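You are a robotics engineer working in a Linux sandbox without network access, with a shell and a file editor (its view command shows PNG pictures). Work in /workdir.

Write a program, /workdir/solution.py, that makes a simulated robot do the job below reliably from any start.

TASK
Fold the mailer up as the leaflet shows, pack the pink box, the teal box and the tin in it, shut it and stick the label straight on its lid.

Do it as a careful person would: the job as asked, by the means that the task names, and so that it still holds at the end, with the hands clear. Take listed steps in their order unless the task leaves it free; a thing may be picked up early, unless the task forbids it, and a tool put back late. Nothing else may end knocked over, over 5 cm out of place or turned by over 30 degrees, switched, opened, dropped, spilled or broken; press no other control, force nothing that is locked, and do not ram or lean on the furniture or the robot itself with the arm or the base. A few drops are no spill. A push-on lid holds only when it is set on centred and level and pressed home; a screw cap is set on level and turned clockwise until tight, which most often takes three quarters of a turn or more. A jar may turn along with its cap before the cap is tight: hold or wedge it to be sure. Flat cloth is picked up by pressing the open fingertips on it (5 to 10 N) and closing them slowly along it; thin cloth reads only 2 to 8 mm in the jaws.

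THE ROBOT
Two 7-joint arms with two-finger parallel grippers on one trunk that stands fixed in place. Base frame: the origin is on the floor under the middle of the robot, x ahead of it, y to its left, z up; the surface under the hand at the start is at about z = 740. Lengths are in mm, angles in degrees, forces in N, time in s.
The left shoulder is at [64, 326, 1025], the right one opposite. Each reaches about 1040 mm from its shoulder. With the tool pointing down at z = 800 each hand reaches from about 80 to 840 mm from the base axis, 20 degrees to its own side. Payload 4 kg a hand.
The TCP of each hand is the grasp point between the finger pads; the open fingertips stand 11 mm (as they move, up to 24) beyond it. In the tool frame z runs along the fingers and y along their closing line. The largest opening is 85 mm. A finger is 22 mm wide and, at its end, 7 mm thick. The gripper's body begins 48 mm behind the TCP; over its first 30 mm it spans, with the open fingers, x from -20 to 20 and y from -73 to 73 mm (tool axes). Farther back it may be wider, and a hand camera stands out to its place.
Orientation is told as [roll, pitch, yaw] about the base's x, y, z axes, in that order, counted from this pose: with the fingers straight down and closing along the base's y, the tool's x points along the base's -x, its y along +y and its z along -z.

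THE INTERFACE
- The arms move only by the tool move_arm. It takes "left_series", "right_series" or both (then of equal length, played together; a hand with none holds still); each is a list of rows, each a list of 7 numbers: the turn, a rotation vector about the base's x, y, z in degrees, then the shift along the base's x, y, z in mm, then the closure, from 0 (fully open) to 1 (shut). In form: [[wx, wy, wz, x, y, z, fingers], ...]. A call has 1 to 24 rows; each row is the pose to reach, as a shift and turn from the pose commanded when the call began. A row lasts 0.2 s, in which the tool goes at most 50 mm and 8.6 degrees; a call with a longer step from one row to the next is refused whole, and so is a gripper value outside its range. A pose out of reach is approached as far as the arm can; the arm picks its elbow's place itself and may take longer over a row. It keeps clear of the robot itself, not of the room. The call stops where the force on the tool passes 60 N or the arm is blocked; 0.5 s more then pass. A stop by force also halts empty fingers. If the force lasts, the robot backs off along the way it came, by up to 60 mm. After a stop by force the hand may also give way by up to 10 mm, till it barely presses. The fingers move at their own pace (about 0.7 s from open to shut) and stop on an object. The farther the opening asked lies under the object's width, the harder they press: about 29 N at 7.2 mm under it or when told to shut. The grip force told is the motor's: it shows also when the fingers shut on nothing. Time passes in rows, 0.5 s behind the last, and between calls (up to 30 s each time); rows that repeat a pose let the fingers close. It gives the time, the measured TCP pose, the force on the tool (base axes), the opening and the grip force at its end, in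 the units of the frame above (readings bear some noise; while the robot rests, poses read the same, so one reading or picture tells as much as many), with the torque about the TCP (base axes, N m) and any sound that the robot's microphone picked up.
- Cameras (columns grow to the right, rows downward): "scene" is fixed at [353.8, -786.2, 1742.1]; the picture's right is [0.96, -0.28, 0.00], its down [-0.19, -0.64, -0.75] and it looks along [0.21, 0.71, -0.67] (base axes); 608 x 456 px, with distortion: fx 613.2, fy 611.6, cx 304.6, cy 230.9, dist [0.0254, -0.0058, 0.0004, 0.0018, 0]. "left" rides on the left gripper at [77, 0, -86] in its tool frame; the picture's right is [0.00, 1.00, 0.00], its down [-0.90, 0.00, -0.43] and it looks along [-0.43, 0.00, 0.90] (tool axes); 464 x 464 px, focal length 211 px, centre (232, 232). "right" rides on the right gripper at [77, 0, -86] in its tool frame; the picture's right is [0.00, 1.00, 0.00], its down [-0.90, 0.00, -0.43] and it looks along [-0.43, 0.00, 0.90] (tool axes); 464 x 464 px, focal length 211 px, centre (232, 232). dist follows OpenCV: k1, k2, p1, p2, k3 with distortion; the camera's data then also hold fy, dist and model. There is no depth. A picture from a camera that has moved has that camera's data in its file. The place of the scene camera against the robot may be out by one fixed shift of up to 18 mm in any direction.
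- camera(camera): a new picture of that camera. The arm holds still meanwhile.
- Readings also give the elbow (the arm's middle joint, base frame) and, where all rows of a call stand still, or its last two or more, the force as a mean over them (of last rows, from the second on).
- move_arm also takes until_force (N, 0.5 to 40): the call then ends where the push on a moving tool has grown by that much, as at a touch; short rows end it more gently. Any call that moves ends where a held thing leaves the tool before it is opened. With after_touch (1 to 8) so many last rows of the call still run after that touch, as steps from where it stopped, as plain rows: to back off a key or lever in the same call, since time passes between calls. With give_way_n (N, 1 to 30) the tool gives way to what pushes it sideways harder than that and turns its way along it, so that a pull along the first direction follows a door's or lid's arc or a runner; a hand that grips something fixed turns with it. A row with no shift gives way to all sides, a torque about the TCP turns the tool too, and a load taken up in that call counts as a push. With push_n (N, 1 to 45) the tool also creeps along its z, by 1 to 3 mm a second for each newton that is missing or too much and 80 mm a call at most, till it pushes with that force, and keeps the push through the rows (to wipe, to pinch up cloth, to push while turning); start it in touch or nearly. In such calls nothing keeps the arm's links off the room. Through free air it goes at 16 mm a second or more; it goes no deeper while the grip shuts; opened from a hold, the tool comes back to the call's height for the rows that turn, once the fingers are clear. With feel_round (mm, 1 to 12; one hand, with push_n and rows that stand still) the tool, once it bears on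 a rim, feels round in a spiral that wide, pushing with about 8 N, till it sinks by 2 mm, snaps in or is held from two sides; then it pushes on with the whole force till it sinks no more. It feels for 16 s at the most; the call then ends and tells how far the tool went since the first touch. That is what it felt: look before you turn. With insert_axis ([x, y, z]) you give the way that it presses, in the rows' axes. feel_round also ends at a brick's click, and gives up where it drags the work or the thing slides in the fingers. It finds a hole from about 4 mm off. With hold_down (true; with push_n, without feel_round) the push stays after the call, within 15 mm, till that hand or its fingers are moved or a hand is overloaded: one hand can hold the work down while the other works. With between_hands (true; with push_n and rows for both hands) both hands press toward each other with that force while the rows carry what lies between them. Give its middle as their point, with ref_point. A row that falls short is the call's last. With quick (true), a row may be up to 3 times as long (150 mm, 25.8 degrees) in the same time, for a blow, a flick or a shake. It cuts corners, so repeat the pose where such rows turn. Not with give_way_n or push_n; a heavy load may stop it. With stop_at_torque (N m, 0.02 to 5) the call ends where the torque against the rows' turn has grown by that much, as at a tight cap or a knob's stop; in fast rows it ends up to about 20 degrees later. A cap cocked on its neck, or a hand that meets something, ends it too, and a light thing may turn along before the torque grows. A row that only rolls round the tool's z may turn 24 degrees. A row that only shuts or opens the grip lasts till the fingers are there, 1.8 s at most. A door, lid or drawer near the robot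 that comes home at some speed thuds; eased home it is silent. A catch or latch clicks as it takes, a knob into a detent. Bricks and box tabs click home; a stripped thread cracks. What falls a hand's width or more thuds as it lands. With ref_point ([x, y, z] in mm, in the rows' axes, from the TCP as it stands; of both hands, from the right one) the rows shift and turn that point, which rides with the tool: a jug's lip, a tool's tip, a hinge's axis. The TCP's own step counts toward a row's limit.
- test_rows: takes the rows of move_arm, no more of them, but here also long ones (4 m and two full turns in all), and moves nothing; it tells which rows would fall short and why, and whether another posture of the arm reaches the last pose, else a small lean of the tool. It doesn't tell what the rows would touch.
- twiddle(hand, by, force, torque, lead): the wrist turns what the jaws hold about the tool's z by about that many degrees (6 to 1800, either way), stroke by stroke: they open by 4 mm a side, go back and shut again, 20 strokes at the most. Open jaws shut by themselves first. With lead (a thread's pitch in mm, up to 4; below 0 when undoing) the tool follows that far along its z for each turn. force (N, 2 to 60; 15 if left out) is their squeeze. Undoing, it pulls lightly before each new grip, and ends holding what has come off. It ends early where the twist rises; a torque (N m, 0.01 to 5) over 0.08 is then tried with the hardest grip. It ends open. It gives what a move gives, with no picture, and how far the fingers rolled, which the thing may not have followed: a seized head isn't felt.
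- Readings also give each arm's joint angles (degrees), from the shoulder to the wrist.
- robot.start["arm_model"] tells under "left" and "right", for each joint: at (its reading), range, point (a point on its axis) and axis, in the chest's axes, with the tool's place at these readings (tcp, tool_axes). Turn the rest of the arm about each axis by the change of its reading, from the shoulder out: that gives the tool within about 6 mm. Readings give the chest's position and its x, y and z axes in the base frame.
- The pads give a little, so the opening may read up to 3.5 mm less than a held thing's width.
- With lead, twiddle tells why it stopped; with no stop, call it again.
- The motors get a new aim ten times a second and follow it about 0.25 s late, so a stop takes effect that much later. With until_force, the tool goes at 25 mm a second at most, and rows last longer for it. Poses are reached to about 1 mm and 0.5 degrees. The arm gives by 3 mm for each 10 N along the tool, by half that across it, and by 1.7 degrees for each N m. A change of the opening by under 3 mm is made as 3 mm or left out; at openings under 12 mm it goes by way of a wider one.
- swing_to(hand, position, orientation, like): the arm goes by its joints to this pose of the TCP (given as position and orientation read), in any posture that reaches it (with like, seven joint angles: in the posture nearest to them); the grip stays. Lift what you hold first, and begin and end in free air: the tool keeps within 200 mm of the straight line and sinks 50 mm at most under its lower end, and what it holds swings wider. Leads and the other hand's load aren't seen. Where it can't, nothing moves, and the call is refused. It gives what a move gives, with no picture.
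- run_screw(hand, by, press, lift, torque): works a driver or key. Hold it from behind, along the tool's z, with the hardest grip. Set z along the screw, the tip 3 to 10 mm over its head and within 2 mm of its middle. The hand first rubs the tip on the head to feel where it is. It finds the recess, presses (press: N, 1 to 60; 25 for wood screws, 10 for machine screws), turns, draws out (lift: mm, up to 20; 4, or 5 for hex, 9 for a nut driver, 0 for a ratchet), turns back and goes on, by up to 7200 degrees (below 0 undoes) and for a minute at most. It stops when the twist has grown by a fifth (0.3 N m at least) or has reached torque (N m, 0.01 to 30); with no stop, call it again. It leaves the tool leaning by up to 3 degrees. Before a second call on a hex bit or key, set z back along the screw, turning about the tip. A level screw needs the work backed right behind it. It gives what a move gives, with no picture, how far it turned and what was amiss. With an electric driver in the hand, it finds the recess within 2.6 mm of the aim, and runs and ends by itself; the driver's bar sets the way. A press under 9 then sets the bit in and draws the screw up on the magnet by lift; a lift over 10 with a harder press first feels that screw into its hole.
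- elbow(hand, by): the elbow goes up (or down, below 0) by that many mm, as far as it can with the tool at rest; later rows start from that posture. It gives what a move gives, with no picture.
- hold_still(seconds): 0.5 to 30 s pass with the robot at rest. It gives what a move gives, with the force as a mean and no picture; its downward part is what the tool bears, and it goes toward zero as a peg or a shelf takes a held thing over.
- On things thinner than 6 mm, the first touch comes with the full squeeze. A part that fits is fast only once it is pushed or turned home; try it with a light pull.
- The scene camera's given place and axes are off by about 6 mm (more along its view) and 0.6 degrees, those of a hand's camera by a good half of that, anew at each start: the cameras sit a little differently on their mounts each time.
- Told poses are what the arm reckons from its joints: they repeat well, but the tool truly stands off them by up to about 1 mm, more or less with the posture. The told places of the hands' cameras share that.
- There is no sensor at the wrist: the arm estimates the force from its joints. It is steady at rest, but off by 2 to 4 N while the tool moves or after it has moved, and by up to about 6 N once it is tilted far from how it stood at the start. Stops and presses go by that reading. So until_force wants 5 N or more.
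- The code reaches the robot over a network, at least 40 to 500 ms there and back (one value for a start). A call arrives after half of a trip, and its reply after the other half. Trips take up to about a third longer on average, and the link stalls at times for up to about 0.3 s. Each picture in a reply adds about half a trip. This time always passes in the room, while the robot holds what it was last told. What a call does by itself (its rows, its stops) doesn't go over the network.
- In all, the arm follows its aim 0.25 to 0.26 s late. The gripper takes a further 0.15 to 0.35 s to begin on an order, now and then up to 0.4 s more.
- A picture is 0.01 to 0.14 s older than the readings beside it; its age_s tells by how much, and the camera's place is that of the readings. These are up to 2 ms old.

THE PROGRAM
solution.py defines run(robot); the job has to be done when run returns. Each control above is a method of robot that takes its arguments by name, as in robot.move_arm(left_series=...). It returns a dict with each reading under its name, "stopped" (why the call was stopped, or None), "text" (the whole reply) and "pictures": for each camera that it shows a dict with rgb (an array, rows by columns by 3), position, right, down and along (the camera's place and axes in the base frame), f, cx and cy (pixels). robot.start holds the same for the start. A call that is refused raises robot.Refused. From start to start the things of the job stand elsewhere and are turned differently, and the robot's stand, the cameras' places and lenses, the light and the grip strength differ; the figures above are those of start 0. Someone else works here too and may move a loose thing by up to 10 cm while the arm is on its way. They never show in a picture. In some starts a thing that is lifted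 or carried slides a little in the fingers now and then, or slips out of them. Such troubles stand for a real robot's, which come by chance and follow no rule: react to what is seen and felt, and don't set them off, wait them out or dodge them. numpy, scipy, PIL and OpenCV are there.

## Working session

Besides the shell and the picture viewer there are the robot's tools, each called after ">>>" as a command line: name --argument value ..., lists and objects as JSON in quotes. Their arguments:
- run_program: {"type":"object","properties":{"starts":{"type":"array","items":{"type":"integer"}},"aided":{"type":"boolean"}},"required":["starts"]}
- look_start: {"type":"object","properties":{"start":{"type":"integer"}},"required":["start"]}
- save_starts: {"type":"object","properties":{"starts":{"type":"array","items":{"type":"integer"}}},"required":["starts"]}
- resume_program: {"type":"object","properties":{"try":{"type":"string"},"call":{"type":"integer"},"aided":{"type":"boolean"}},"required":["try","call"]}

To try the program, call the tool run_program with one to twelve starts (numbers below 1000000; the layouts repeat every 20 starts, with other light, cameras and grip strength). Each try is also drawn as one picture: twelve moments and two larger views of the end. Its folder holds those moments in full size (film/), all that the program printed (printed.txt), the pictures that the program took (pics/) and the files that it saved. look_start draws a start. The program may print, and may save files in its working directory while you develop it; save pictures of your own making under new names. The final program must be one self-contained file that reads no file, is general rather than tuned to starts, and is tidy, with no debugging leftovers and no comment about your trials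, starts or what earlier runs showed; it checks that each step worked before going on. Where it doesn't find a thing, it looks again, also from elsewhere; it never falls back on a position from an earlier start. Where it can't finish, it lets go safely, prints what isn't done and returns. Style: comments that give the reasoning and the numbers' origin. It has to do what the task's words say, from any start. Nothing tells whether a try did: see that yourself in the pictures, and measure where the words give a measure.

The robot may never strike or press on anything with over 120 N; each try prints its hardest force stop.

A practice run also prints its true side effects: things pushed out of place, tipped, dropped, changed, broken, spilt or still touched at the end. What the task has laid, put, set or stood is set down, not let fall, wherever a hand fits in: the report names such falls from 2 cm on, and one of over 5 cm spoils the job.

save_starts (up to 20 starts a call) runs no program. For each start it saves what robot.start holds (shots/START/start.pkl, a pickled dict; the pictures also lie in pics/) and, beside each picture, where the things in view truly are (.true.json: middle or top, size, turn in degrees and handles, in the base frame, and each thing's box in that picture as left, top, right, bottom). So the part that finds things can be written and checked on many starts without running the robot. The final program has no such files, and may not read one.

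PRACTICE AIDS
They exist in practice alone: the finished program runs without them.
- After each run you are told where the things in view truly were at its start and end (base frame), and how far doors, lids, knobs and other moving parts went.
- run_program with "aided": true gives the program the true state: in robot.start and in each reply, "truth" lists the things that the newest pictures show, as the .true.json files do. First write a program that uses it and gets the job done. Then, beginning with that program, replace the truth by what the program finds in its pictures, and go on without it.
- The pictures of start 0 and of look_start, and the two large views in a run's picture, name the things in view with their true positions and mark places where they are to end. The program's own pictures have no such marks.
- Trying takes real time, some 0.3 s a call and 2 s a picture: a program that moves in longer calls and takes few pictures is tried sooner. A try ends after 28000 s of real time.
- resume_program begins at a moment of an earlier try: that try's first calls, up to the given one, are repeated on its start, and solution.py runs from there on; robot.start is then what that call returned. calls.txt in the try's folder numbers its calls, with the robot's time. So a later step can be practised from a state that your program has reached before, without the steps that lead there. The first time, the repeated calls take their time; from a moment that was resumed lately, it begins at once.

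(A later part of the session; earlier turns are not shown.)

```bash
cd /workdir && cat src/a_base.py src/b_robot.py
```

```text
"""Fold a roll-end mailer, pack it, shut it and label it, with two arms.

The hand cameras fit a jointed model of the mailer to its outline against the table.
Every step starts from such a fit, and the next fit tells whether it worked or has to
be done again. Lengths are in mm, angles in degrees, forces in N.

The mailer's own frame has its origin under the middle of the floor panel, x along
the box's length, y toward the lid and z up. The work is done with y pointing away
from the robot, so that each hand has one end of the box to itself.
"""
from collections import namedtuple
from contextlib import suppress
from itertools import chain, product

import cv2
import numpy as np
from scipy.ndimage import map_coordinates
from scipy.spatial.transform import Rotation

TABLE = 740.0
LEFT, RIGHT = -1, 1     # sign of the mailer's x on that side
FRONT, BACK = -1, 1     # sign of the mailer's y at that wall
SQUARE = -90.0          # the mailer's yaw with its front wall toward the robot
X, Y, Z = np.eye(3)


class Trouble(Exception):
    """A step could not be carried through."""


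class OutOfReach(Trouble):
    """The arm fell short of a pose, without having touched anything."""


# ------------------------------------------------------------------------ geometry

def vec(*values):
    return np.array(values, float)


def unit(v):
    return np.asarray(v, float) / np.linalg.norm(v)


def sin(degrees):
    return np.sin(np.radians(degrees))


def cos(degrees):
    return np.cos(np.radians(degrees))


def wrap(degrees, period=360):
    return (degrees + period / 2) % period - period / 2


def spin(rotvec):
    """Rotation matrix of a rotation vector in degrees."""
    return cv2.Rodrigues(np.radians(np.asarray(rotvec, float)))[0]


def spin_of(R):
    return Rotation.from_matrix(R).as_rotvec(degrees=True)


def tool(z, x):
    """Tool axes: fingers along z, camera as nearly toward x as that allows."""
    z = unit(z)
    x = unit(x - np.dot(x, z) * z)
    return np.c_[x, np.cross(z, x), z]


def leaning(side, out, front, camera=-Y):
    """A tool that points down, its top leaning out to one side and to the front."""
    return spin(X * front) @ tool((-side * sin(out), 0, -cos(out)), camera)


def pinching(along, across, slant, camera=1):
    """Jaws flat on a flap that runs `along`, coming at its edge `slant` toward `across`."""
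    return tool(-along * cos(slant) - across * sin(slant),
                camera * (along * sin(slant) - across * cos(slant)))


def tip_reach(gap):
    """How far the fingertips stand beyond the TCP: they swing on links 57 mm long."""
    return np.sqrt(57.15 ** 2 - (gap / 2 - 5.5) ** 2) - 32.7


class Pose(namedtuple('Pose', 'p R gap')):
    """Place and axes of the TCP, and the opening of the jaws."""

    def opened(self, gap):
        return self._replace(gap=gap)

    def backed(self, distance):
        return self._replace(p=self.p - self.R[:, 2] * distance)

    def raised(self, distance):
        return self._replace(p=self.p + Z * distance)

    def above(self, height):
        return self.raised(max(0, TABLE + height - self.p[2]))


class Frame:
    def __init__(self, origin, R):
        self.origin, self.R = np.asarray(origin, float), R

    @classmethod
    def on_table(cls, x, y, yaw):
        return cls((x, y, TABLE), spin(Z * yaw))

    def at(self, points):
        return np.asarray(points, float) @ self.R.T + self.origin

    def local(self, points):
        return (np.asarray(points, float) - self.origin) @ self.R

    def shifted(self, *offset):
        return Frame(self.at(offset), self.R)

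    def hinged(self, pivot, rotvec):
        """This frame turned about a line through `pivot`, both given in its own axes."""
        R = spin(rotvec)
        return Frame(self.at(pivot - R @ pivot), self.R @ R)

    def tip(self, point, R, gap=0, spot=(0, 0, 0)):
        """The pose that puts the middle of the fingertips, or a `spot` off it, at `point`."""
        R = self.R @ R
        return Pose(self.at(point) - R @ (Z * tip_reach(gap) + spot), R, gap)

    def pad(self, point, R, gap, toward, ahead=0):
        """The same for the end of one pad: that of the finger on the side `toward`."""
        return self.tip(point, R, gap, (0, np.sign(R[:, 1] @ toward) * gap / 2, ahead))


def sweep(pose_at, *keys, step=6):
    """Poses from the first key (left out) through the others, at most `step` apart."""
    keys = [np.atleast_1d(key).astype(float) for key in keys]
    poses = []
    for a, b in zip(keys, keys[1:]):
        n = max(1, int(np.ceil(np.abs(b - a).max() / step)))
        poses += [pose_at(*(a + (b - a) * k / n)) for k in range(1, n + 1)]
    return poses


def rows_through(start, poses, step=48, turn=8.4):
    """Cut the way into rows within the interface's limits (50 mm, 8.6 or, rolling, 24 degrees)."""
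    rows = []
    for goal in poses:
        shift, rotvec = goal.p - start.p, spin_of(goal.R @ start.R.T)
        rolls = np.linalg.norm(shift) + np.linalg.norm(np.cross(rotvec, start.R[:, 2])) < 1e-3
        n = max(np.linalg.norm(shift) / step, np.linalg.norm(rotvec) / (23 if rolls else turn))
        n = max(1, int(np.ceil(n - 1e-6)))
        rows += [Pose(start.p + shift * k / n, spin(rotvec * k / n) @ start.R, goal.gap)
                 for k in range(1, n + 1)]
        start = goal
    return rows


def lean_and_heading(R):
    """Split tool axes into a lean from the vertical (a rotation vector) and the camera's heading."""
    axis = np.cross(-Z, R[:, 2])
    size = np.linalg.norm(axis)
    lean = axis / max(size, 1e-9) * np.degrees(np.arctan2(size, -R[2, 2]))
    camera = spin(-lean) @ R[:, 0]
    return lean, np.degrees(np.arctan2(camera[1], camera[0]))


def upright(heading):
    return tool(-Z, vec(cos(heading), sin(heading), 0))


def crossing(start, goal, long_way=False):
    """From one pose to another in free air. Large turns are made first, on the spot."""
    (lean0, heading0), (lean1, heading1) = lean_and_heading(start.R), lean_and_heading(goal.R)
    change = wrap(heading1 - heading0)
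    if long_way:
        change -= 360 * np.sign(change)
    poses = []
    if abs(change) > 60:
        poses = [Pose(start.p, spin(lean0) @ upright(heading0 + change * k / 4), goal.gap)
                 for k in range(1, 5)]
        heading0, change = heading0 + change, 0
    n = max(1, int(np.ceil((abs(change) + np.linalg.norm(lean1 - lean0)) / 25)))
    return poses + [Pose(start.p + (goal.p - start.p) * k / n,
                         spin(lean0 + (lean1 - lean0) * k / n) @ upright(heading0 + change * k / n),
                         goal.gap) for k in range(1, n + 1)]
# ----------------------------------------------------------------------- the robot

CLEAR = 235         # a TCP this high passes over the upright lid, which ends at 188
ALOFT = 300         # from here the arm may swing by its joints, which dips the tool by up to 50
ROOM = 14           # degrees that every joint should keep from its stops
HOME = vec(-25, 14, -42, 90, 10, 80, -17)   # elbow up and out, every joint far from its stops
TOOL_DOWN = np.diag([-1.0, 1.0, -1.0])


class Arm:
    """The arm's kinematics, to tell beforehand whether a step would run a joint into its stop."""

    def __init__(self, start, name):
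        model = start['arm_model'][name]
        chest, axes = np.array(start['chest position']), np.array(start['chest axes'])
        self.rest = np.array(model['at'])
        self.low, self.high = np.array(model['range'], float).T
        self.low[3] += 10   # a nearly straight elbow has no strength and follows poorly
        self.points = np.array(model['point']) @ axes + chest
        self.axes = np.array([unit(a) for a in np.array(model['axis']) @ axes])
        self.tcp = np.array(model['tcp']) @ axes + chest
        self.R = Rotation.from_matrix((np.array(model['tool_axes']) @ axes).T).as_matrix()

    def forward(self, joints):
        R, t = np.eye(3), np.zeros(3)
        points, axes = np.zeros((7, 3)), np.zeros((7, 3))
        for i, change in enumerate(joints - self.rest):
            points[i], axes[i] = R @ self.points[i] + t, R @ self.axes[i]
            R = R @ spin(self.axes[i] * change)
            t = points[i] - R @ self.points[i]
        return R @ self.tcp + t, R @ self.R, points, axes

    def solve(self, joints, pose, rounds=10):
        """The nearest joint angles that give the pose (damped least squares), or None."""
        for _ in range(rounds):
            p, R, points, axes = self.forward(joints)
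            error = np.r_[(pose.p - p) / 300, cv2.Rodrigues(pose.R @ R.T)[0].ravel()]
            if np.abs(error).max() < 2e-3:
                return joints
            J = np.vstack([np.cross(axes, p - points).T / 300, axes.T])
            change = J.T @ np.linalg.solve(J @ J.T + 1e-3 * np.eye(6), error)
            joints = joints + np.degrees(change * min(1, 0.4 / np.abs(change).max()))
        return None

    def room(self, joints, start, poses):
        """The least distance of any joint from a stop, on the way and on rising from its end."""
        least = 90.0
        for pose in rows_through(start, [*poses, self.lifted(poses[-1], ALOFT)], 70, 17):
            joints = self.solve(joints, pose)
            if joints is None:
                return -90.0
            least = min(least, (joints - self.low).min(), (self.high - joints).min())
            if least < -10:
                break
        return least

    def stretch(self, pose):
        """From the shoulder to the wrist, which lies 310 mm behind the TCP. The arm is 735 mm long."""
        return pose.backed(310).p - self.points[1]

    def lifted(self, pose, height):
        """The pose at that height; far out, the tool has to lean toward the shoulder for it."""
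        if pose.p[2] >= TABLE + height:
            return pose
        pose = pose.above(height)
        for _ in range(20):
            if np.linalg.norm(self.stretch(pose)) > 700:
                pose = pose._replace(R=spin(2 * unit(np.cross(pose.R[:, 2], self.stretch(pose)))) @ pose.R)
        return pose

    def hop(self, start, goal, height, back=0, long_way=False):
        """Rise to `height`, cross over, and come down; the last `back` mm run along the fingers."""
        rise, near = self.lifted(start, height), goal.backed(back)
        poses = [rise] + crossing(rise, self.lifted(near, height), long_way) + [near, goal]
        return [b for a, b in zip([start] + poses, poses)
                if b.gap != a.gap or not (np.allclose(a.p, b.p) and np.allclose(a.R, b.R))] or [goal]

    def postures(self, pose):
        """Joint angles for the pose: elbow more or less out to its own side, wrist either way."""
        found = []
        for out in (15, 45, 75):
            for wrist in ((0, 70, -90), (0, 70, 90), (120, -70, 0), (-120, -70, 0)):
                joints = self.solve(np.r_[-0.5 * out, 25 + 0.6 * out, -out, 95, wrist], pose, 40)
                if joints is not None:
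                    joints = wrap(joints)
                    inside = min((joints - self.low).min(), (self.high - joints).min()) > 8
                    if inside and not any(np.abs(joints - q).max() < 12 for q in found):
                        found.append(joints)
        return found


class Hand:
    def __init__(self, rig, name, side):
        self.rig, self.name, self.side = rig, name, side
        self.arm = Arm(rig.robot.start, name)
        self.aim = self.pose        # the pose last commanded; rows count from it
        self.mount = np.zeros(6)    # shift and turn of the camera off its told place

    def read(self, what):
        return np.array(self.rig.reading[f'{self.name}_{what}'], float)

    @property
    def gap(self):
        return float(self.read('finger_gap'))

    @property
    def pose(self):
        R = Rotation.from_euler('xyz', self.read('orientation'), degrees=True).as_matrix()
        return Pose(self.read('position'), R @ TOOL_DOWN, min(85.0, self.gap))

    def go(self, *poses, step=48, turn=8.4, **options):
        return self.rig.play({self: rows_through(self.aim, poses, step, turn)}, **options)

    def plans(self, poses, height=CLEAR, back=0):
        """(room, way to the first pose) for turning the short and the long way round."""
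        for long_way in (False, True):
            way = self.arm.hop(self.aim, poses[0], height, back, long_way)
            yield self.arm.room(self.read('joint angles'), self.aim, way + poses[1:]), way

    def way_to(self, poses, height=CLEAR, back=0):
        """A way to the first pose from which the others can be followed; may change posture."""
        def best_plan():
            best = (-np.inf, None)
            for plan in self.plans(poses, height, back):
                best = max(best, plan, key=lambda plan: plan[0])
                if best[0] >= ROOM:
                    break
            return best

        room, way = best_plan()
        if room < ROOM:
            choices = [q for rated, q in self.better_postures(poses, height, back) if rated > max(room + 4, 1)]
            if self.change_posture(poses[0].R, choices):
                room, way = best_plan()
        if room < 1 and self.change_posture(upright(0), [HOME]):
            room, way = best_plan()
        if room < 1:
            raise Trouble(f'the {self.name} arm cannot reach')
        return way

    def best_room(self, poses, height=CLEAR):
        """The room that `reach` could get for these poses, in this posture or another."""
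        if any(np.linalg.norm(self.arm.stretch(pose)) > 735 for pose in poses):
            return -90.0
        room = max(room for room, _ in self.plans(poses, height))
        return room if room >= ROOM else max([room] + [r for r, _ in self.better_postures(poses, height)])

    def reach(self, poses, height=CLEAR, back=0):
        self.go(*self.way_to(poses, height, back))

    def station(self, R):
        """Where the arm changes posture: its wrist before the shoulder, the TCP above everything."""
        wrist = self.arm.points[1] + vec(380, 0, 0)
        wrist[1] = -self.side * 280
        p = wrist + 310 * R[:, 2]
        return Pose(vec(p[0], p[1], TABLE + 330), R, self.aim.gap)

    def better_postures(self, poses, height=CLEAR, back=0):
        """(room, joint angles) at the station, the best first; a short swing counts for a little."""
        station, now = self.station(poses[0].R), self.read('joint angles')
        way = self.arm.hop(station, poses[0], height, back) + poses[1:]
        rated = [(self.arm.room(q, station, way), q) for q in self.arm.postures(station)]
        return sorted(rated, key=lambda r: np.abs(r[1] - now).max() / 30 - min(r[0], 30))

    def change_posture(self, R, choices):
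        if choices:
            with suppress(OutOfReach):  # with a joint at its stop, the swing is the only way on
                self.go(self.arm.lifted(self.aim, ALOFT))
        return any(self.swing(self.station(R), joints) for joints in choices)

    def swing(self, pose, joints):
        angles = Rotation.from_matrix(pose.R @ TOOL_DOWN).as_euler('xyz', degrees=True)
        try:
            self.rig.reading = self.rig.robot.swing_to(
                hand=self.name, position=pose.p.tolist(), orientation=angles.tolist(),
                like=joints.tolist())
        except self.rig.robot.Refused:
            return False
        self.aim = self.pose.opened(self.aim.gap)
        return True

    def parking(self):
        """Out on the hand's own side, clear of the other arm's work."""
        return Pose(vec(470, -self.side * 360, TABLE + ALOFT), upright(lean_and_heading(self.aim.R)[1]), 60)

    def withdraw(self):
        """Let go of whatever the jaws are on, and back out along the fingers."""
        loose = self.pose.opened(min(85, self.gap + 16))
        for poses in ([loose] * 5, [loose.backed(50)], [self.arm.lifted(loose.backed(50), CLEAR)]):
            with suppress(Trouble):
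                self.go(*poses, step=20)

    def picture(self):
        return View(self.rig.robot.camera(camera=self.name)['pictures'][self.name], self)


class Rig:
    def __init__(self, robot):
        self.robot, self.reading = robot, robot.start
        self.hands = {LEFT: Hand(self, 'left', LEFT), RIGHT: Hand(self, 'right', RIGHT)}
        self.clicks = 0

    def together(self, poses_of, step=48, turn=8.4):
        """Move both hands at once; `poses_of` gives the poses for a side."""
        return self.play({hand: rows_through(hand.aim, poses_of(side), step, turn)
                          for side, hand in self.hands.items()})

    def send(self, sides, pose_of):
        """Bring these hands through free air, each to its pose, at the same time."""
        hands = [self.hands[side] for side in sides]
        ways = {hand: hand.way_to([pose_of(hand)]) for hand in hands}
        self.play({hand: rows_through(hand.aim, way) for hand, way in ways.items()})

    def pause(self, seconds):
        self.reading = self.robot.hold_still(seconds=seconds)

    def play(self, rows, carrying=False, **options):
        """Send the rows, 24 to a call. Returns whether `until_force` ended them at a touch."""
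        length = max(map(len, rows.values()))
        rows = {hand: r + r[-1:] * (length - len(r)) for hand, r in rows.items()}
        while any(rows.values()):
            series = {f'{hand.name}_series':
                      [[*spin_of(row.R @ hand.aim.R.T).tolist(), *(row.p - hand.aim.p).tolist(),
                        float(1 - row.gap / 85)] for row in r[:24]] for hand, r in rows.items()}
            try:
                self.reading = self.robot.move_arm(**series, **options)
            except self.robot.Refused as refusal:
                raise Trouble(f'a move was refused: {refusal}')
            stopped, short = self.reading['stopped'], 'out of reach' in self.reading['text']
            self.clicks += 'click' in str(self.reading.get('heard'))
            if not (stopped or short):
                for hand, r in rows.items():
                    hand.aim, rows[hand] = r[:24][-1], r[24:]
                continue
            # After a stop the rows count from where the hands then stand, the idle one too.
            row = int(stopped.split('row ')[1].split()[0]) if 'row ' in (stopped or '') else 1
            idle = {hand: [hand.aim] * length for hand in self.hands.values() if stopped}
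            rows = {hand: r[min(row, len(r)) - 1:] for hand, r in {**idle, **rows}.items()}
            for hand, r in rows.items():
                hand.aim = hand.pose.opened(r[0].gap)
            if stopped and 'left the tool' in stopped and not carrying:
                # Card that slides out between two fingers counts as let go; that is no fault.
                return self.play({hand: rows_through(hand.aim, r) for hand, r in rows.items()}, **options)
            if stopped and 'until_force' in options and 'left the tool' not in stopped:
                return True
            raise Trouble(stopped) if stopped else OutOfReach('a pose was out of reach')
        return False
```

```bash
cd /workdir && cat src/c_sight.py
```

```text
# --------------------------------------------------------------------------- seeing
#
# A colour is (ln R/G, ln B/G) less that of the table in the same picture, which takes
# out shadows and each camera's cast. The values are medians over the things' faces.

MAT = vec(-0.16, -0.18)     # the table's own colour, to within 0.05
COLOURS = {'table': (0, 0), 'card': (0.31, -0.12), 'grey': (0.16, 0.16),
           'pink box': (0.50, 0.18), 'teal box': (-0.55, 0.14), 'tin': (0.26, -0.66)}
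ITEMS = ('pink box', 'teal box', 'tin')
ZOOM = 2                    # pictures are enlarged so that outlines fall between pixels


class View:
    """A hand camera's picture, sorted into colours, and its geometry."""

    def __init__(self, picture, hand):
        self.hand, self.position = hand, np.array(picture['position'], float)
        self.axes = np.array([picture[axis] for axis in ('right', 'down', 'along')], float)
        self.f = picture['f'] * ZOOM
        self.centre = vec(picture['cx'], picture['cy']) * ZOOM - 0.5
        rgb = cv2.resize(np.float32(picture['rgb']), None, fx=ZOOM, fy=ZOOM)
        rgb = cv2.GaussianBlur(rgb, (0, 0), 1.0) + 1
        self.size = rgb.shape[:2]
        lit, colour = rgb.max(axis=2) > 35, np.log(rgb[..., ::2] / rgb[..., 1:2])
        table, level = MAT, 130.0
        for radius in (0.16, 0.1, 0.07):
            near = lit & (np.linalg.norm(colour - table, axis=2) < radius)
            if near.sum() > 10000:
                table, level = np.median(colour[near], axis=0), np.median(rgb[..., 1][near])
        offs = np.array([np.linalg.norm(colour - np.float32(table + c), axis=2)
                         for c in COLOURS.values()])
        nearest = cv2.medianBlur(np.uint8(np.where(lit & (offs.min(axis=0) < 0.3),
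                                                   offs.argmin(axis=0), 255)), 3)
        masks = self.masks = {name: nearest == i for i, name in enumerate(COLOURS)}
        # Against the table's brightness the floor has under 0.5, card 1.3, the tin 1.6, the label 1.85.
        light, colour = rgb[..., 1] / level, colour - np.float32(table)
        masks['around'] = masks['table'] | masks['teal box']    # the blue floor is in here too
        top = np.uint8(~(masks['teal box'] & (light > 0.55)))   # its sides are as dark as the floor
        masks['teal box'] &= cv2.distanceTransform(cv2.dilate(top, np.ones((5, 5))), cv2.DIST_L2, 3) < 40
        glare = masks['card'] & (light > 1.45) & (colour[..., 1] < -0.21)
        masks['tin'] |= glare
        masks['card'] &= ~glare
        # Pink blurs into the table's green by way of grey; that fringe is shared out between them.
        fringe = masks['grey'] & (cv2.dilate(np.uint8(masks['pink box']), np.ones((9, 9))) > 0)
        masks['pink box'] |= fringe & (colour[..., 0] > COLOURS['pink box'][0] / 2)
        masks['ground'] = masks['table'] | masks['card'] | fringe & ~masks['pink box']
        # Glass tints the table by 0.09.
        tint = np.linalg.norm(cv2.GaussianBlur(colour, (0, 0), 2), axis=2)
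        masks['bare'] = (tint < 0.06) & (light > 0.4)
        white = np.uint8(masks['grey'] & (light > 1.1))
        outlines = cv2.findContours(white, cv2.RETR_EXTERNAL, cv2.CHAIN_APPROX_SIMPLE)[0]
        masks['label'] = cv2.drawContours(white, outlines, -1, 1, cv2.FILLED) > 0   # print and all
        masks['not label'] = ~masks['label']
        masks['feeder'] = masks['grey'] & (light < 1)
        self.distances = {}

    def camera(self, mount=None):
        mount = self.hand.mount if mount is None else mount
        return self.position + mount[:3] @ self.axes, spin(mount[3:]) @ self.axes

    def project(self, points, mount=None):
        position, axes = self.camera(mount)
        local = (points - position) @ axes.T
        return local[..., :2] / np.maximum(local[..., 2:], 1) * self.f + self.centre

    def on_level(self, pixels, height):
        """Where the pixels' rays come down to that height over the table."""
        position, axes = self.camera()
        rays = (np.asarray(pixels, float) - self.centre) / self.f @ axes[:2] + axes[2]
        return position + rays * (TABLE + height - position[2]) / np.minimum(rays[..., 2:], -1e-3)

    def sample(self, image, pixels, beyond=0):
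        """The image at these pixels, interpolated."""
        return map_coordinates(image, pixels.T[::-1], np.float32, order=1, cval=beyond).T

    def distance(self, colour):
        """For every pixel, how far it is to the nearest one of that colour."""
        if colour not in self.distances:
            self.distances[colour] = np.minimum(99, cv2.distanceTransform(
                np.uint8(~self.masks[colour]), cv2.DIST_L2, cv2.DIST_MASK_PRECISE))
        return self.distances[colour]

    def draw(self, solids, shrink=1):
        """The silhouette of convex solids."""
        canvas = np.zeros([n // shrink for n in self.size], np.uint8)
        for solid in solids:
            pixels = np.clip(self.project(solid) / shrink, -4000, 4000)
            cv2.fillConvexPoly(canvas, cv2.convexHull(np.int32(pixels * 16)), 1, shift=4)
        return canvas

    def outline(self, solids):
        """Points along the silhouette, each as two corners' numbers and a share between them."""
        marks, first = [], 0
        for solid in solids:
            pixels = np.clip(self.project(solid), -4000, 4000)
            hull = cv2.convexHull(np.float32(pixels), returnPoints=False).ravel()
            for a, b in zip(hull, np.roll(hull, -1)):
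                edge = pixels[b] - pixels[a]
                length = max(np.linalg.norm(edge), 1e-6)
                n = int(min(length / 5, 60))
                marks += [(first + a, first + b, t,
                           *(pixels[a] + t * edge + vec(edge[1], -edge[0]) * 4 / length))
                          for t in (np.arange(n) + 0.5) / max(n, 1)]
            first += len(solid)
        marks = np.array(marks).reshape(-1, 5)
        marks = marks[self.sample(self.draw(solids), marks[:, 3:], beyond=1) == 0]
        return marks[:, 0].astype(int), marks[:, 1].astype(int), marks[:, 2:3]


def prism(outline, low, high):
    return np.array([(x, y, z) for z in (low, high) for x, y in outline], float)


def mirrored(*points):
    return [(sign * x, y) for x, y in points for sign in (1, -1)]


def mailer_panels():
    """Each panel's parent, a point on its crease, its way out from it, and its corners when flat."""
    panels = {'front': (None, (0, -49.5), -Y, mirrored((90, -49.5), (90, -97.5))),
              'back': (None, (0, 49.5), Y, mirrored((90, 49.5), (90, 98.6))),
              'lid': ('back', (0, 98.6), Y, mirrored((82, 98.6), (82, 194.1))),
              'tuck': ('lid', (0, 194.1), Y,
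                       mirrored((77, 194.1), (76, 220), (71.5, 228.6), (63.7, 234.4), (55, 236)))}
    ear = ((90, 52), (130, 52), (134, 56), (134, 80.5), (109, 94.4), (90, 96))
    wing = ((82, 101.5), (92, 104.7), (102.7, 113.3), (112, 125.5), (121, 142.5), (120.5, 173.3),
            (82, 187))
    for side in (LEFT, RIGHT):
        def flap(parent, *corners):
            return parent, (side * corners[0][0], 0), side * X, [(side * x, y) for x, y in corners]

        def strip(parent, x0, y0, x1, y1):
            return flap(parent, (x0, y0), (x0, -y0), (x1, y1), (x1, -y1))

        panels['ear', side, FRONT] = flap('front', *[(x, -y) for x, y in ear])
        panels['ear', side, BACK] = flap('back', *ear)
        panels['wing', side] = flap('lid', *wing)
        panels['outer', side] = strip(None, 93.4, 51, 142.4, 51)
        panels['top', side] = strip(('outer', side), 142.4, 47, 149.3, 46)
        panels['inner', side] = strip(('top', side), 149.3, 46, 195, 43)
    return {name: (parent, vec(*pivot, 1.5), np.cross(outward, Z), prism(corners, 0, 3))
            for name, (parent, pivot, outward, corners) in panels.items()}


PANELS = mailer_panels()
FLOOR = prism(mirrored((93.4, -49.5), (93.4, 49.5)), 0, 3)


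def frame_of(state):
    return Frame.on_table(state['x'], state['y'], state['yaw'])


def mailer_solids(state):
    frames = {None: frame_of(state)}
    solids = [frames[None].at(FLOOR)]
    for name, (parent, pivot, axis, corners) in PANELS.items():
        frames[name] = frames[parent].hinged(pivot, axis * state[name])
        solids.append(frames[name].at(corners))
    return solids


def rigid(corners):
    return lambda state: [frame_of(state).at(corners) + Z * state['z']]


# `halo` is how far blur spreads the colour past the true edge, in pixels.
Shape = namedtuple('Shape', 'solids colour background halo')
CUBOID = prism(mirrored((21, -21), (21, 21)), 0, 24)
DRUM = prism([(22 * cos(a), 22 * sin(a)) for a in range(0, 360, 20)], 0, 21)
SHEET = prism(mirrored((38, -30), (38, 30)), 0, 0.1)
MAILER = Shape(mailer_solids, 'card', 'around', 1.7)
LABEL = Shape(rigid(SHEET), 'label', 'not label', 0)
SHAPES = {name: Shape(rigid(DRUM if name == 'tin' else CUBOID), name, 'ground', 0) for name in ITEMS}
POSE_DOUBT = {'x': 20, 'y': 20, 'yaw': 10}


def search(shape, views, state, choices, loyalty=0.4):
    """For one choice ({name: values}) after the other, take the values whose silhouette covers the
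    most of the thing's colour and the least background. Where the pictures don't tell, the state stays."""
    votes = [(view.masks[shape.colour].astype(np.float32) - view.masks[shape.background])[::4, ::4]
             for view in views]

    def score(change):
        solids = shape.solids({**state, **change})
        return (sum((view.draw(solids, 4) * vote).sum() for view, vote in zip(views, votes))
                - loyalty * sum(abs(value - state[name]) for name, value in change.items()))

    for choice in choices:
        changes = [dict(zip(choice, values)) for values in product(*choice.values())]
        state = {**state, **max([{}, *changes], key=score)}
    return state


def fit(shape, views, state, doubt, calibrate=()):
    """Gauss-Newton fit of the silhouette to the colour's edges, heeding far edges less and less.

    `doubt` tells which values may change, and by about how much. The cameras of the hands in
    `calibrate` are fitted along. Returns the state, and the share of its outline in plain
    sight that lies on an edge.
    """
    n = len(doubt)
    prior = np.r_[[state[name] for name in doubt], np.zeros(6 * len(calibrate))]
    spread = np.r_[list(doubt.values()), [3.5, 3.5, 3.5, 0.35, 0.35, 0.35] * len(calibrate)]
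    steps = np.minimum(spread / 10, 0.3)

    def pixels(values, marks):
        corners = np.vstack(shape.solids({**state, **dict(zip(doubt, values))}))
        mounts = dict(zip(calibrate, values[n:].reshape(-1, 6)))
        return [view.project(corners[a] * (1 - t) + corners[b] * t, mounts.get(view.hand))
                for view, (a, b, t) in zip(views, marks)]

    def distances(places):
        return [np.concatenate([view.sample(view.distance(colour), uv, beyond=99)
                                for view, uv in zip(views, places)])
                for colour in (shape.colour, shape.background)]

    values = prior.copy()
    for reach in (24, 24, 16, 12, 8, 6, 4, 4, 4):   # pixels
        solids = shape.solids({**state, **dict(zip(doubt, values))})
        marks = [view.outline(solids) for view in views]
        inside, outside = distances(pixels(values, marks))
        slopes = np.array([np.subtract(*distances(pixels(values + step, marks))) - (inside - outside)
                           for step in np.diag(steps)]).T / steps
        # Neighbouring points err alike, so each counts as if it were good to 6 pixels only.
        weights = np.maximum(0, 1 - ((inside + outside) / (1.5 * reach)) ** 2) ** 2 / 6 ** 2
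        normal = slopes.T * weights @ slopes + np.diag(spread ** -2)
        values -= np.linalg.solve(normal, slopes.T * weights @ (inside - outside + shape.halo)
                                  + (values - prior) / spread ** 2)
        for hand, mount in zip(calibrate, values[n:].reshape(-1, 6)):
            hand.mount = mount.copy()
    plain = np.minimum(inside, outside) < 2
    return ({**state, **dict(zip(doubt, values))},
            (inside + outside < 4)[plain].sum() / (plain.sum() + 5))


def locate(views, guess, worked):
    """The mailer's state and the fit's quality; the creases that were `worked` may stand anywhere."""
    creases = [{name: np.arange(min(0, guess[name] - 10), 111, 10)} for name in worked]
    doubt = {**POSE_DOUBT, **{name: 15 if name in worked else 2 for name in PANELS}}
    turn = 180 if guess['back'] < 45 else 60    # a drag that fails may leave the blank any way round
    anywhere = {'x': guess['x'] + np.arange(-125, 126, 25), 'y': guess['y'] + np.arange(-125, 126, 25),
                'yaw': guess['yaw'] + np.arange(-turn, turn + 1, 15)}
    for coarse in ([], [anywhere]):     # near where it was; failing that, wherever it was moved
        state = search(MAILER, views, guess, coarse, 0.1)
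        places = [{name: state[name] + np.linspace(-span, span, 17)}
                  for name, span in (('x', 16), ('y', 16), ('yaw', 8))]
        state, quality = fit(MAILER, views, search(MAILER, views, state, places + creases), doubt)
        if quality > 0.6:
            break
    return state, quality


def sightings(shape, views, z):
    """States in which a rigid thing, `z` over the table, may be: the likeliest first."""
    found = []
    for view in views:
        _, _, stats, middles = cv2.connectedComponentsWithStats(np.uint8(view.masks[shape.colour]))
        height = shape.solids({'x': 0, 'y': 0, 'yaw': 0, 'z': z})[0][:, 2].mean() - TABLE
        for area, middle in zip(stats[1:, cv2.CC_STAT_AREA], middles[1:]):
            x, y, _ = view.on_level(middle, height)
            if area < 150 or not Map.covers(x, y):
                continue
            state = {'x': x, 'y': y, 'yaw': SQUARE, 'z': z}
            if not 0.5 < area / max(1, view.draw(shape.solids(state)).sum()) < 1.7:
                continue
            if not any(np.hypot(x - other['x'], y - other['y']) < 15 for other, _ in found):
                state = search(shape, views, state, [{'yaw': SQUARE + np.arange(-80, 90, 10)}], 0)
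                found.append(fit(shape, views, state, POSE_DOUBT))
    return [state for state, quality in sorted(found, key=lambda f: -f[1]) if quality > 0.45]


class Map:
    """The table from above, in cells of 5 mm: its front edge, and how far it is to any obstacle."""
    XS, YS = np.arange(150, 1100, 5.0), np.arange(-650, 650, 5.0)
    CELLS = np.stack(np.meshgrid(XS, YS, [TABLE], indexing='ij'), axis=-1).reshape(-1, 3)

    @classmethod
    def covers(cls, x, y):
        return cls.XS[0] < x < cls.XS[-1] and cls.YS[0] < y < cls.YS[-1]

    @classmethod
    def seen(cls, views, colour):
        """In how many views each cell has that colour."""
        return sum(view.sample(np.uint8(view.masks[colour]), view.project(cls.CELLS))
                   for view in views).reshape(len(cls.XS), -1)

    @classmethod
    def index(cls, points):
        return (np.asarray(points)[..., :2] - (cls.XS[0], cls.YS[0])) / 5

    @classmethod
    def distance(cls, solids):
        """For every cell, how far it is from what the solids cover."""
        canvas = np.zeros((len(cls.XS), len(cls.YS)), np.uint8)
        for solid in solids:
            cv2.fillConvexPoly(canvas, cv2.convexHull(np.int32(cls.index(solid)[:, ::-1] * 16)), 1, shift=4)
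        return np.minimum(999, cv2.distanceTransform(1 - canvas, cv2.DIST_L2, 5)) * 5

    @classmethod
    def read(cls, field, points):
        return map_coordinates(field, np.moveaxis(cls.index(points), -1, 0), order=1, mode='nearest')

    @classmethod
    def away(cls, solids, items):
        """How far the items' middles are from what the solids cover."""
        return cls.read(cls.distance(solids), [(item['x'], item['y']) for item in items])

    @classmethod
    def blank(cls, views):
        """Roughly where the flat blank lies: its shape is tried everywhere, at every 5 degrees."""
        votes = np.float32(np.sign(cls.seen(views, 'card') - cls.seen(views, 'table')))
        best = (-np.inf, None)
        for yaw in range(0, 360, 5):
            state = {'x': cls.XS[55], 'y': cls.YS[55], 'yaw': yaw, **dict.fromkeys(PANELS, 0.0)}
            scores = cv2.filter2D(votes, -1, np.float32(cls.distance(mailer_solids(state))[:111, :111] == 0),
                                  borderType=cv2.BORDER_CONSTANT)
            i, j = np.unravel_index(scores.argmax(), scores.shape)
            best = max(best, (scores[i, j], {**state, 'x': cls.XS[i], 'y': cls.YS[j]}), key=lambda b: b[0])
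        return best[1]

    def __init__(self, views, movable):
        """Free is what any view shows bare, and what the `movable` solids stand on or hide."""
        bare = self.seen(views, 'bare') > np.maximum(0.5, 0.5 * self.seen(views, 'table'))
        bare = cv2.morphologyEx(np.uint8(bare), cv2.MORPH_OPEN, np.ones((3, 3)))
        _, parts, stats, _ = cv2.connectedComponentsWithStats(bare | (self.distance(movable) <= 22))
        top = parts == 1 + stats[1:, cv2.CC_STAT_AREA].argmax()
        # The front edge is the line at which most columns begin, less 12 mm of metal trim.
        fronts = self.XS[(top & bare).argmax(axis=0)[((top & bare).sum(axis=0) > 20) & (np.abs(self.YS) < 400)]]
        self.edge = np.median(max((fronts[np.abs(fronts - x) < 12] for x in self.XS), key=len)) - 12
        free = top | (self.XS < self.edge + 25)[:, None]
        free = np.uint8(cv2.morphologyEx(np.uint8(free), cv2.MORPH_CLOSE, np.ones((3, 3))))
        self.field = 5 * (cv2.distanceTransform(free, cv2.DIST_L2, 5)
                          - cv2.distanceTransform(1 - free, cv2.DIST_L2, 5))

    def clearance(self, points):
        return self.read(self.field, points)
```

```bash
cd /workdir && cat src/d_fold.py
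```

```text
# ------------------------------------------------------------ working on the card
#
# A crease springs back to about 0.6 of the angle it was bent to, so every wall and flap
# is bent far past its place. The blank weighs next to nothing: while one hand bends, the
# other holds. The arm gives about 0.4 mm for each newton, so a pose that lies 5 mm inside
# the card presses on it with 10 to 15 N.

def viewpoint(box, side, heading):
    """Above one end of the box, the box in the part of the picture that the fingers leave free."""
    p = box.at((side * 130, -45, 255))
    camera = vec(cos(heading), sin(heading), 0)
    fingers = unit(box.at((0, 10, 20)) - 45 * camera - p)
    return Pose(p, spin(lean_and_heading(tool(fingers, camera))[0]) @ upright(heading), 60)


def check_grip(hand, low, high, what):
    if not low <= hand.gap <= high:
        raise Trouble(f'the {hand.name} hand missed {what} (its jaws read {hand.gap:.1f} mm)')


class Ear(namedtuple('Ear', 'box side wall camera', defaults=[1])):
    """Poses for work on an ear, the only edge of the flat blank that is easy to get hold of."""

    def holding(self, z, x=45, y=-20):
        """For the other hand, on the floor panel."""
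        return self.box.tip((-self.side * x, y, 4.5 + z), leaning(-self.side, 8, 0, -self.side * X))

    def at_end(self, out, z):
        R = leaning(self.side, 7, 0, self.camera * self.wall * Y)
        return self.box.pad((self.side * (133 + out), self.wall * 69, z), R, 51, self.side * X)

    def lifting(self, bite=5):
        """The pad presses into the 43 mm long ear's end and takes it along by friction."""
        def at(angle):
            return self.at_end((43 - bite) * cos(angle) - 43, (43 - bite) * sin(angle) + min(3, 0.3 * angle))

        return [self.at_end(8, 8), self.at_end(7, 0), at(0), *sweep(at, 0, 80, step=5), self.at_end(-30, 58)]

    def flattening(self):
        """The shut fingertips' edge takes a raised ear down again, 30 mm from its crease."""
        def at(angle):
            return self.box.tip((self.side * (83 + 30 * cos(angle)), self.wall * 69, 3 + 30 * sin(angle)),
                                leaning(self.side, 0, 0, self.camera * self.wall * Y))

        return [*[at(70).raised(35)] * 4, *sweep(at, 70, -6, step=10), *[at(-6)] * 8, at(0).raised(60)]

    def pinch(self, wall_angle, ear_angle=0, gap=0, slant=68, out=0, sink=0):
        along = vec(0, self.wall * cos(wall_angle), sin(wall_angle))
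        across = self.side * X * cos(ear_angle) + np.cross(self.wall * X, along) * sin(ear_angle)
        point = vec(self.side * (90 + out), self.wall * 49.5, 1.5 - sink) + 17 * across + 21 * along
        return self.box.tip(point, pinching(along, across, slant, self.camera), gap)


def take_ear(hand, ear, flat, slant, then=()):
    """Pinch an ear upright, lifting it first if it is `flat`. The other hand stays on the floor panel."""
    holder = hand.rig.hands[-hand.side]
    around, shut = ear.pinch(0, 80, 76, slant, out=4), ear.pinch(0, 80, 0, slant)
    holder.reach([ear.holding(10), ear.holding(70)])
    holder.go(ear.holding(-9), step=6)
    for bite in (5, 7.5) if flat else (0,):     # the second try allows for a fit that is 2 mm out
        if flat:
            lift = ear.lifting(bite)
            regrip = hand.arm.hop(lift[-1], around, 70, back=35)
            hand.reach([*lift, *regrip, *then])
            hand.go(*lift[1:3], step=3)
            hand.go(*lift[3:], step=10)
            hand.go(*regrip)
        else:
            hand.reach([around, *then], back=35)
        hand.go(*[shut] * 5)
        if hand.gap > 1.6:
            break
    check_grip(hand, 1.6, 4.6, 'the ear')


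def bend_wall(rig, box, wall, flat):
    """Bend the front or back wall up by its left ear."""
    left, right, ear = rig.hands[LEFT], rig.hands[RIGHT], Ear(box, LEFT, wall)
    # The ear is straightened as the wall rises, which keeps the wrist off the table.
    rise = sweep(ear.pinch, (0, 80), (5, 65), (35, 45), (65, 20), (85, 0))
    over = sweep(lambda angle: ear.pinch(angle, sink=1), 85, 124)
    loose = ear.pinch(72, gap=17)
    leave = sweep(ear.pinch, 124, 72) + [loose] * 4 + [loose.backed(60).raised(10)]
    take_ear(left, ear, flat, 68, rise + over + leave)
    left.go(*rise)
    right.go(ear.holding(70), ear.holding(120, 215, -35))
    left.go(*over, *over[-1:] * 8, *leave, step=15)


def crease_wall(rig, box, wall, standing):
    """Lay a wall that stands at an angle over onto the floor panel, so that it stays upright."""
    left, right = rig.hands[LEFT], rig.hands[RIGHT]
    start = min(standing - 10, 75)

    def face(angle, radius, off):
        return (wall * (49.5 + radius * cos(angle) + 1.5 * sin(angle) + off),
                1.5 + radius * sin(angle) - 1.5 * cos(angle))

    if wall == BACK:
        def hold(z):
            return box.tip((-162, 0, 5.3 + z), leaning(LEFT, 12, 0, -X))

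        def push(angle, x=-30, radius=43, out=8, back=8, off=0):
            return box.tip((x, *face(angle, radius, off)), leaning(RIGHT, out, -back, Y), spot=-11 * X)

        # The lid stands on this wall: sweep it over by its top first, then slide down to the wall.
        swept = ([push(start, 40, 172, 35, 0, off=25)]
                 + sweep(lambda angle: push(angle, 40, 172, 35, 0), start, 130, step=5)
                 + sweep(push, (130, 40, 172, 35, 0), (132, -30, 43, 8, 8), step=10))
        clear = push(80, 40, 120, 35, 0, off=40)
        back, press = 0, 15
    else:
        def hold(z):
            return box.tip((-35, 18, 5 + z), leaning(LEFT, 20, 12))

        def push(angle, off=0):
            return box.tip((45, *face(angle, 42, off + 7)), leaning(RIGHT, 8, 12, X)).raised(1)

        swept = [push(start, off=25)] + sweep(push, start, 132, step=5)
        clear = push(80, off=40).raised(40)
        back, press = 70, 13

    def flatten(angle):
        return push(angle).raised(-np.interp(angle, (100, 124, 132, 150, 161), (1, 2, 3, 9, 12)))

    down, up = sweep(flatten, 132, 163, step=3), sweep(flatten, 163, 100, step=4) + [clear]
    left.reach([hold(10), hold(10).backed(back)], back=back)
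    left.go(hold(-press), step=6)
    right.reach(swept + down + up)
    right.go(*swept, *down)
    rig.pause(6)    # the crease creeps under load
    right.go(*up, step=15)
    left.go(hold(10).backed(80))


def wall_grip(box, side, z, gap=0):
    return box.tip((side * 35, -49.5, z), leaning(side, 12, 0, side * X), gap)


def take_front_wall(rig, box, side, then=()):
    """Pinch the front wall low down: that fixes the box and can carry it."""
    hand = rig.hands[side]
    hand.reach([wall_grip(box, side, 70, 30), wall_grip(box, side, 16, 30), *then])
    hand.go(wall_grip(box, side, 16, 30), *[wall_grip(box, side, 16)] * 5, step=15)
    check_grip(hand, 1.6, 4.6, 'the front wall')
    return hand


def leave_front_wall(hand, box):
    side = hand.side
    hand.go(wall_grip(box, side, 16), *[wall_grip(box, side, 16, 26)] * 4, wall_grip(box, side, 100, 26),
            step=20)


def ear_push(box, side, wall, angle, radius=None, off=0):
    """The shut fingertips behind an ear; the edge of theirs that bears changes as the ear turns."""
    if radius is None:
        radius = np.interp(angle, (0, 70, 90, 110, 150), (30, 33, 27, 25, 32))
    x = 95.4 + radius * cos(angle) + 1.5 * sin(angle)
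    inward = radius * sin(angle) - 1.5 * cos(angle) - off + np.interp(angle, (70, 110), (-11, 11))
    front = np.interp(angle, (0, 80), (0, 18)) if wall == BACK else 0   # keeps the hand off the lid
    return box.tip((side * x, wall * (49.5 - inward), 13), leaning(side, 40, front))


def fold_ears(rig, box, side):
    hand = rig.hands[side]
    for wall in (BACK, FRONT):
        def push(angle):
            return ear_push(box, side, wall, angle)

        behind = ear_push(box, side, wall, 0, 26, 38)
        inward, outward = sweep(push, 0, 152, step=8), sweep(push, 152, 55, step=10)
        hand.reach([behind, *inward], CLEAR if wall == BACK else 90, back=70)
        hand.go(push(0), *inward, step=10)
        rig.pause(3)
        hand.go(*outward, outward[-1].backed(80), step=20)


def scoop_side(rig, box, side, held):
    """Tip the box, gripped when it lay at `held`, so that a finger gets under the side flap; raise that."""
    hand, holder = rig.hands[side], rig.hands[-side]

    def tipped(angle):
        return wall_grip(held.hinged(vec(0, 51, 0), -angle * X), -side, 15)

    def finger(out, z):
        return box.pad((side * (93.5 + out), -32, z), leaning(side, 40, 0), 51, side * X)

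    def lifting(angle):
        return finger(86 * cos(angle), 7 + 86 * sin(angle) - 6 * min(1, angle / 45))

    holder.go(*sweep(tipped, 0, 12, step=3))
    hand.reach([finger(112, 20), lifting(88)], 90)
    hand.go(finger(112, 7), finger(86, 7), *sweep(lifting, 0, 20, step=5), step=6)
    holder.go(*sweep(tipped, 12, 0, step=3), wall_grip(held, -side, 12))
    hand.go(*sweep(lifting, 20, 88, step=5), finger(20, 90), finger(50, 130), step=12)


def rolling(box, side, x, z, out, gap=58):
    return box.pad((side * x, -2, z + 1), leaning(side, out, 5), gap, -side * X)


def roll_side(rig, box, side, curled):
    """Roll the side flap over the ears, squeeze it into a double wall and press its tab home."""
    hand = rig.hands[side]

    def keys(*rows):
        return [rolling(box, side, *row) for row in rows]

    def astride(z, gap):
        return box.tip((side * 91.5, -2, z), leaning(side, 0, 5), gap)

    def on_top(z):
        return box.tip((side * 90, 0, z), leaning(side, 0, 6))

    if curled:  # from an earlier roll: the outer finger has to stand it up before the inner one bears
        up = keys((90, 66, 25, 70), (36, 70, 25, 70), (58, 62, 25, 44))
        over = keys((57, 48, 12, 42), (60, 24, 0, 38))
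    else:       # the inner finger leads the flap's end up, over and down; the outer one arrives outside
        up = keys((200, 46, 25), *[(99.7 + 92 * cos(a) + 1.5 * sin(a), 92 * sin(a) - 1.5 * cos(a) - 1.5, 25)
                                   for a in (33, 42, 52, 62, 72, 82, 90)], (80, 88, 25), (64, 77, 25))
        over = keys((57, 67, 22), (57, 56, 18), (58, 46, 12), (60, 36, 6), (61, 23, 0))
    hand.reach(up + over, 130)
    hand.go(*up[1:], step=8)
    hand.go(*over, *[astride(22, 38)] * 3, step=6, turn=4)
    # The tab scrapes over the floor on its last 15 mm: a low grip that lifts a little eases it.
    # Sinking again leads the tab into its slot, and a push on the wall's top clicks it home.
    clicks = rig.clicks
    for lift in (3, 6, 3):
        hand.go(*[astride(12, 32)] * 3, *[astride(12, 20)] * 2, *[astride(12 + lift, 0)] * 7, step=25)
        if 12 < hand.gap < 25:
            continue
        check_grip(hand, 7, 12, 'the inner wall')   # outer wall, ears and inner wall are 3 mm each
        hand.go(*[astride(7, 0)] * 4, *[astride(9, 34)] * 5, astride(90, 34), *[on_top(90)] * 4, on_top(60))
        hand.go(*[on_top(42)] * 3, step=3)
        hand.go(on_top(90), *[astride(90, 34)] * 3)
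        if rig.clicks > clicks:
            return
    raise Trouble('its tab did not click home')


def bend_wings(rig, box):
    """Pinch both wings of the upright lid and swing them in, one hand holding for the other."""
    def on_wing(side, angle, gap=0):
        along = vec(side * cos(angle), -sin(angle), 0)
        return box.tip(vec(side * 82, 50.5, 106) + 20 * along, pinching(along, Z, 55, -1), gap)

    def swung(side, *angles):
        return sweep(lambda angle: on_wing(side, angle), *angles)

    for side, hand in rig.hands.items():
        hand.reach([on_wing(side, 0, 34), *swung(side, 0, 132, 68)], back=50)
    rig.together(lambda side: [on_wing(side, 0)] * 5)
    for hand in rig.hands.values():
        check_grip(hand, 1.6, 4.6, 'a wing')
    for side in (RIGHT, LEFT):
        rig.hands[side].go(*swung(side, 0, 132), *[on_wing(side, 132)] * 8, *swung(side, 132, 68))
    rig.together(lambda side: [on_wing(side, 68, 17)] * 4 + [on_wing(side, 68, 17).backed(70)])


def crease_wings(rig, box):
    """Slide the jaws over lid and wing and squeeze the wing flat: then it rests past square."""
    def astride(side, x, gap, behind=54.5, z=104):
        return box.tip((side * x, behind - gap / 2, z), leaning(side, 35, 0, side * X), gap)

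    for side, hand in rig.hands.items():
        hand.reach([astride(side, 130, 28), astride(side, 68, 28)], back=40)
    rig.together(lambda side: [astride(side, 68, 28)], step=6)
    rig.together(lambda side: [astride(side, 68, 20)] * 3 + [astride(side, 68, 13, 53)] * 3
                 + [astride(side, 68, 8, 52).opened(3)] * 13)
    rig.together(lambda side: [astride(side, 68, 16)] * 3 + [astride(side, 68, 28)] * 3
                 + [astride(side, 130, 28)], step=8)
    rig.together(lambda side: [astride(side, 175, 28, z=170)])


def on_side_wall(box, z):
    return box.tip((-97.5, 0, 50 + z), leaning(LEFT, 20, 0, -X), 66)


def hold_side_wall(rig, box):
    """The left hand presses on the top of its side wall, outside of the lid's way."""
    hand = rig.hands[LEFT]
    hand.reach([on_side_wall(box, 8)], back=60)
    hand.go(*[on_side_wall(box, -15)] * 3, step=4)


def leave_side_wall(rig, box):
    rig.hands[LEFT].go(on_side_wall(box, 5), on_side_wall(box, 5).backed(90))


def bend_tuck(rig, box):
    """Bend the tuck flap only so far that it keeps the spring that later holds the lid down."""
    hand = rig.hands[RIGHT]

    def on_tuck(angle, gap=0):
        along = vec(0, -sin(angle), cos(angle))
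        return box.tip(vec(15, 51.5, 146) + 20 * along, pinching(along, X, 40, -1), gap)

    bend, unbend = sweep(on_tuck, 0, 100, step=5), sweep(on_tuck, 100, 48)
    hold_side_wall(rig, box)
    hand.reach([on_tuck(0, 34), *bend, *unbend], 250, back=50)
    hand.go(*[on_tuck(0)] * 5)
    check_grip(hand, 1.6, 4.6, 'the tuck flap')
    hand.go(*bend, *bend[-1:] * 10, *unbend, *[on_tuck(48, 17)] * 4, on_tuck(48, 17).backed(60))
    leave_side_wall(rig, box)


def shut_lid(rig, box, bent, tucked):
    """Hold lid and tuck flap in a V between the jaws and lead the flap in behind the front wall."""
    hand = rig.hands[RIGHT]
    slope = 88.5 if bent < 8 else 90 - bent     # a lid that has been down before stays half shut

    def on_lid(angle, along, off):
        return vec(49.5 - along * cos(angle) + off * sin(angle), 50.6 + along * sin(angle) + off * cos(angle))

    def on_flap(angle, flap, along):
        return on_lid(angle, 95.5 + along * cos(flap) + 1.5 * sin(flap), 1.5 * cos(flap) - along * sin(flap))

    def jaws(y, z, pitch, gap=24, finger=-1):
        toward = finger * vec(0, sin(pitch), cos(pitch))
        return box.pad((20, y, z), leaning(RIGHT, 12, 90 - pitch, X), gap, toward, ahead=2.3)

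    def vee(angle):
        """The lower pad bears on the flap, which is bent to 130 degrees, 26 mm from its crease."""
        return *on_flap(angle, 130, 26), angle + np.interp(angle, (15, 45, 88.5), (35, 25, 0)), 24

    def on_top(angle, pitch=80, gap=46, off=1.5):
        return jaws(*on_lid(angle, 69.5, off), pitch, gap, 1)

    if bent < 25:
        keys = [(*on_lid(slope, along, off), slope, 24) for along, off in ((145, -15), (100, -16))]
    else:   # pressed from above, such a lid would give before its flap: gather that in by its end
        y, z = on_flap(slope, tucked, 42)
        keys = [(y - 8, z + 50, 90, 85), (y - 8, z - 9, 90, 85), (y, z - 9, 90, 78),
                (*on_flap(slope, slope + 45, 42) - (0, 8), 85, 66)]
    down = [jaws(*keys[0]), *sweep(jaws, *keys, vee(slope), step=5)]
    swing = sweep(lambda angle: jaws(*vee(angle)), slope, 15, step=4)
    # With the flap's end behind the wall, the lower finger steps out and the upper one presses on.
    let_in = sweep(on_top, (15, 50, 24), (13, 80, 46), step=5)
    hold_side_wall(rig, box)
    hand.reach(down + swing + let_in, 250)
    hand.go(*down)
    hand.go(*swing)
    hand.go(*let_in)
    hand.go(on_top(6), *[on_top(0, off=-1)] * 3, *[on_top(0, off=-6)] * 8, on_top(10), step=3)
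    hand.go(on_top(0, off=90))
    leave_side_wall(rig, box)
```

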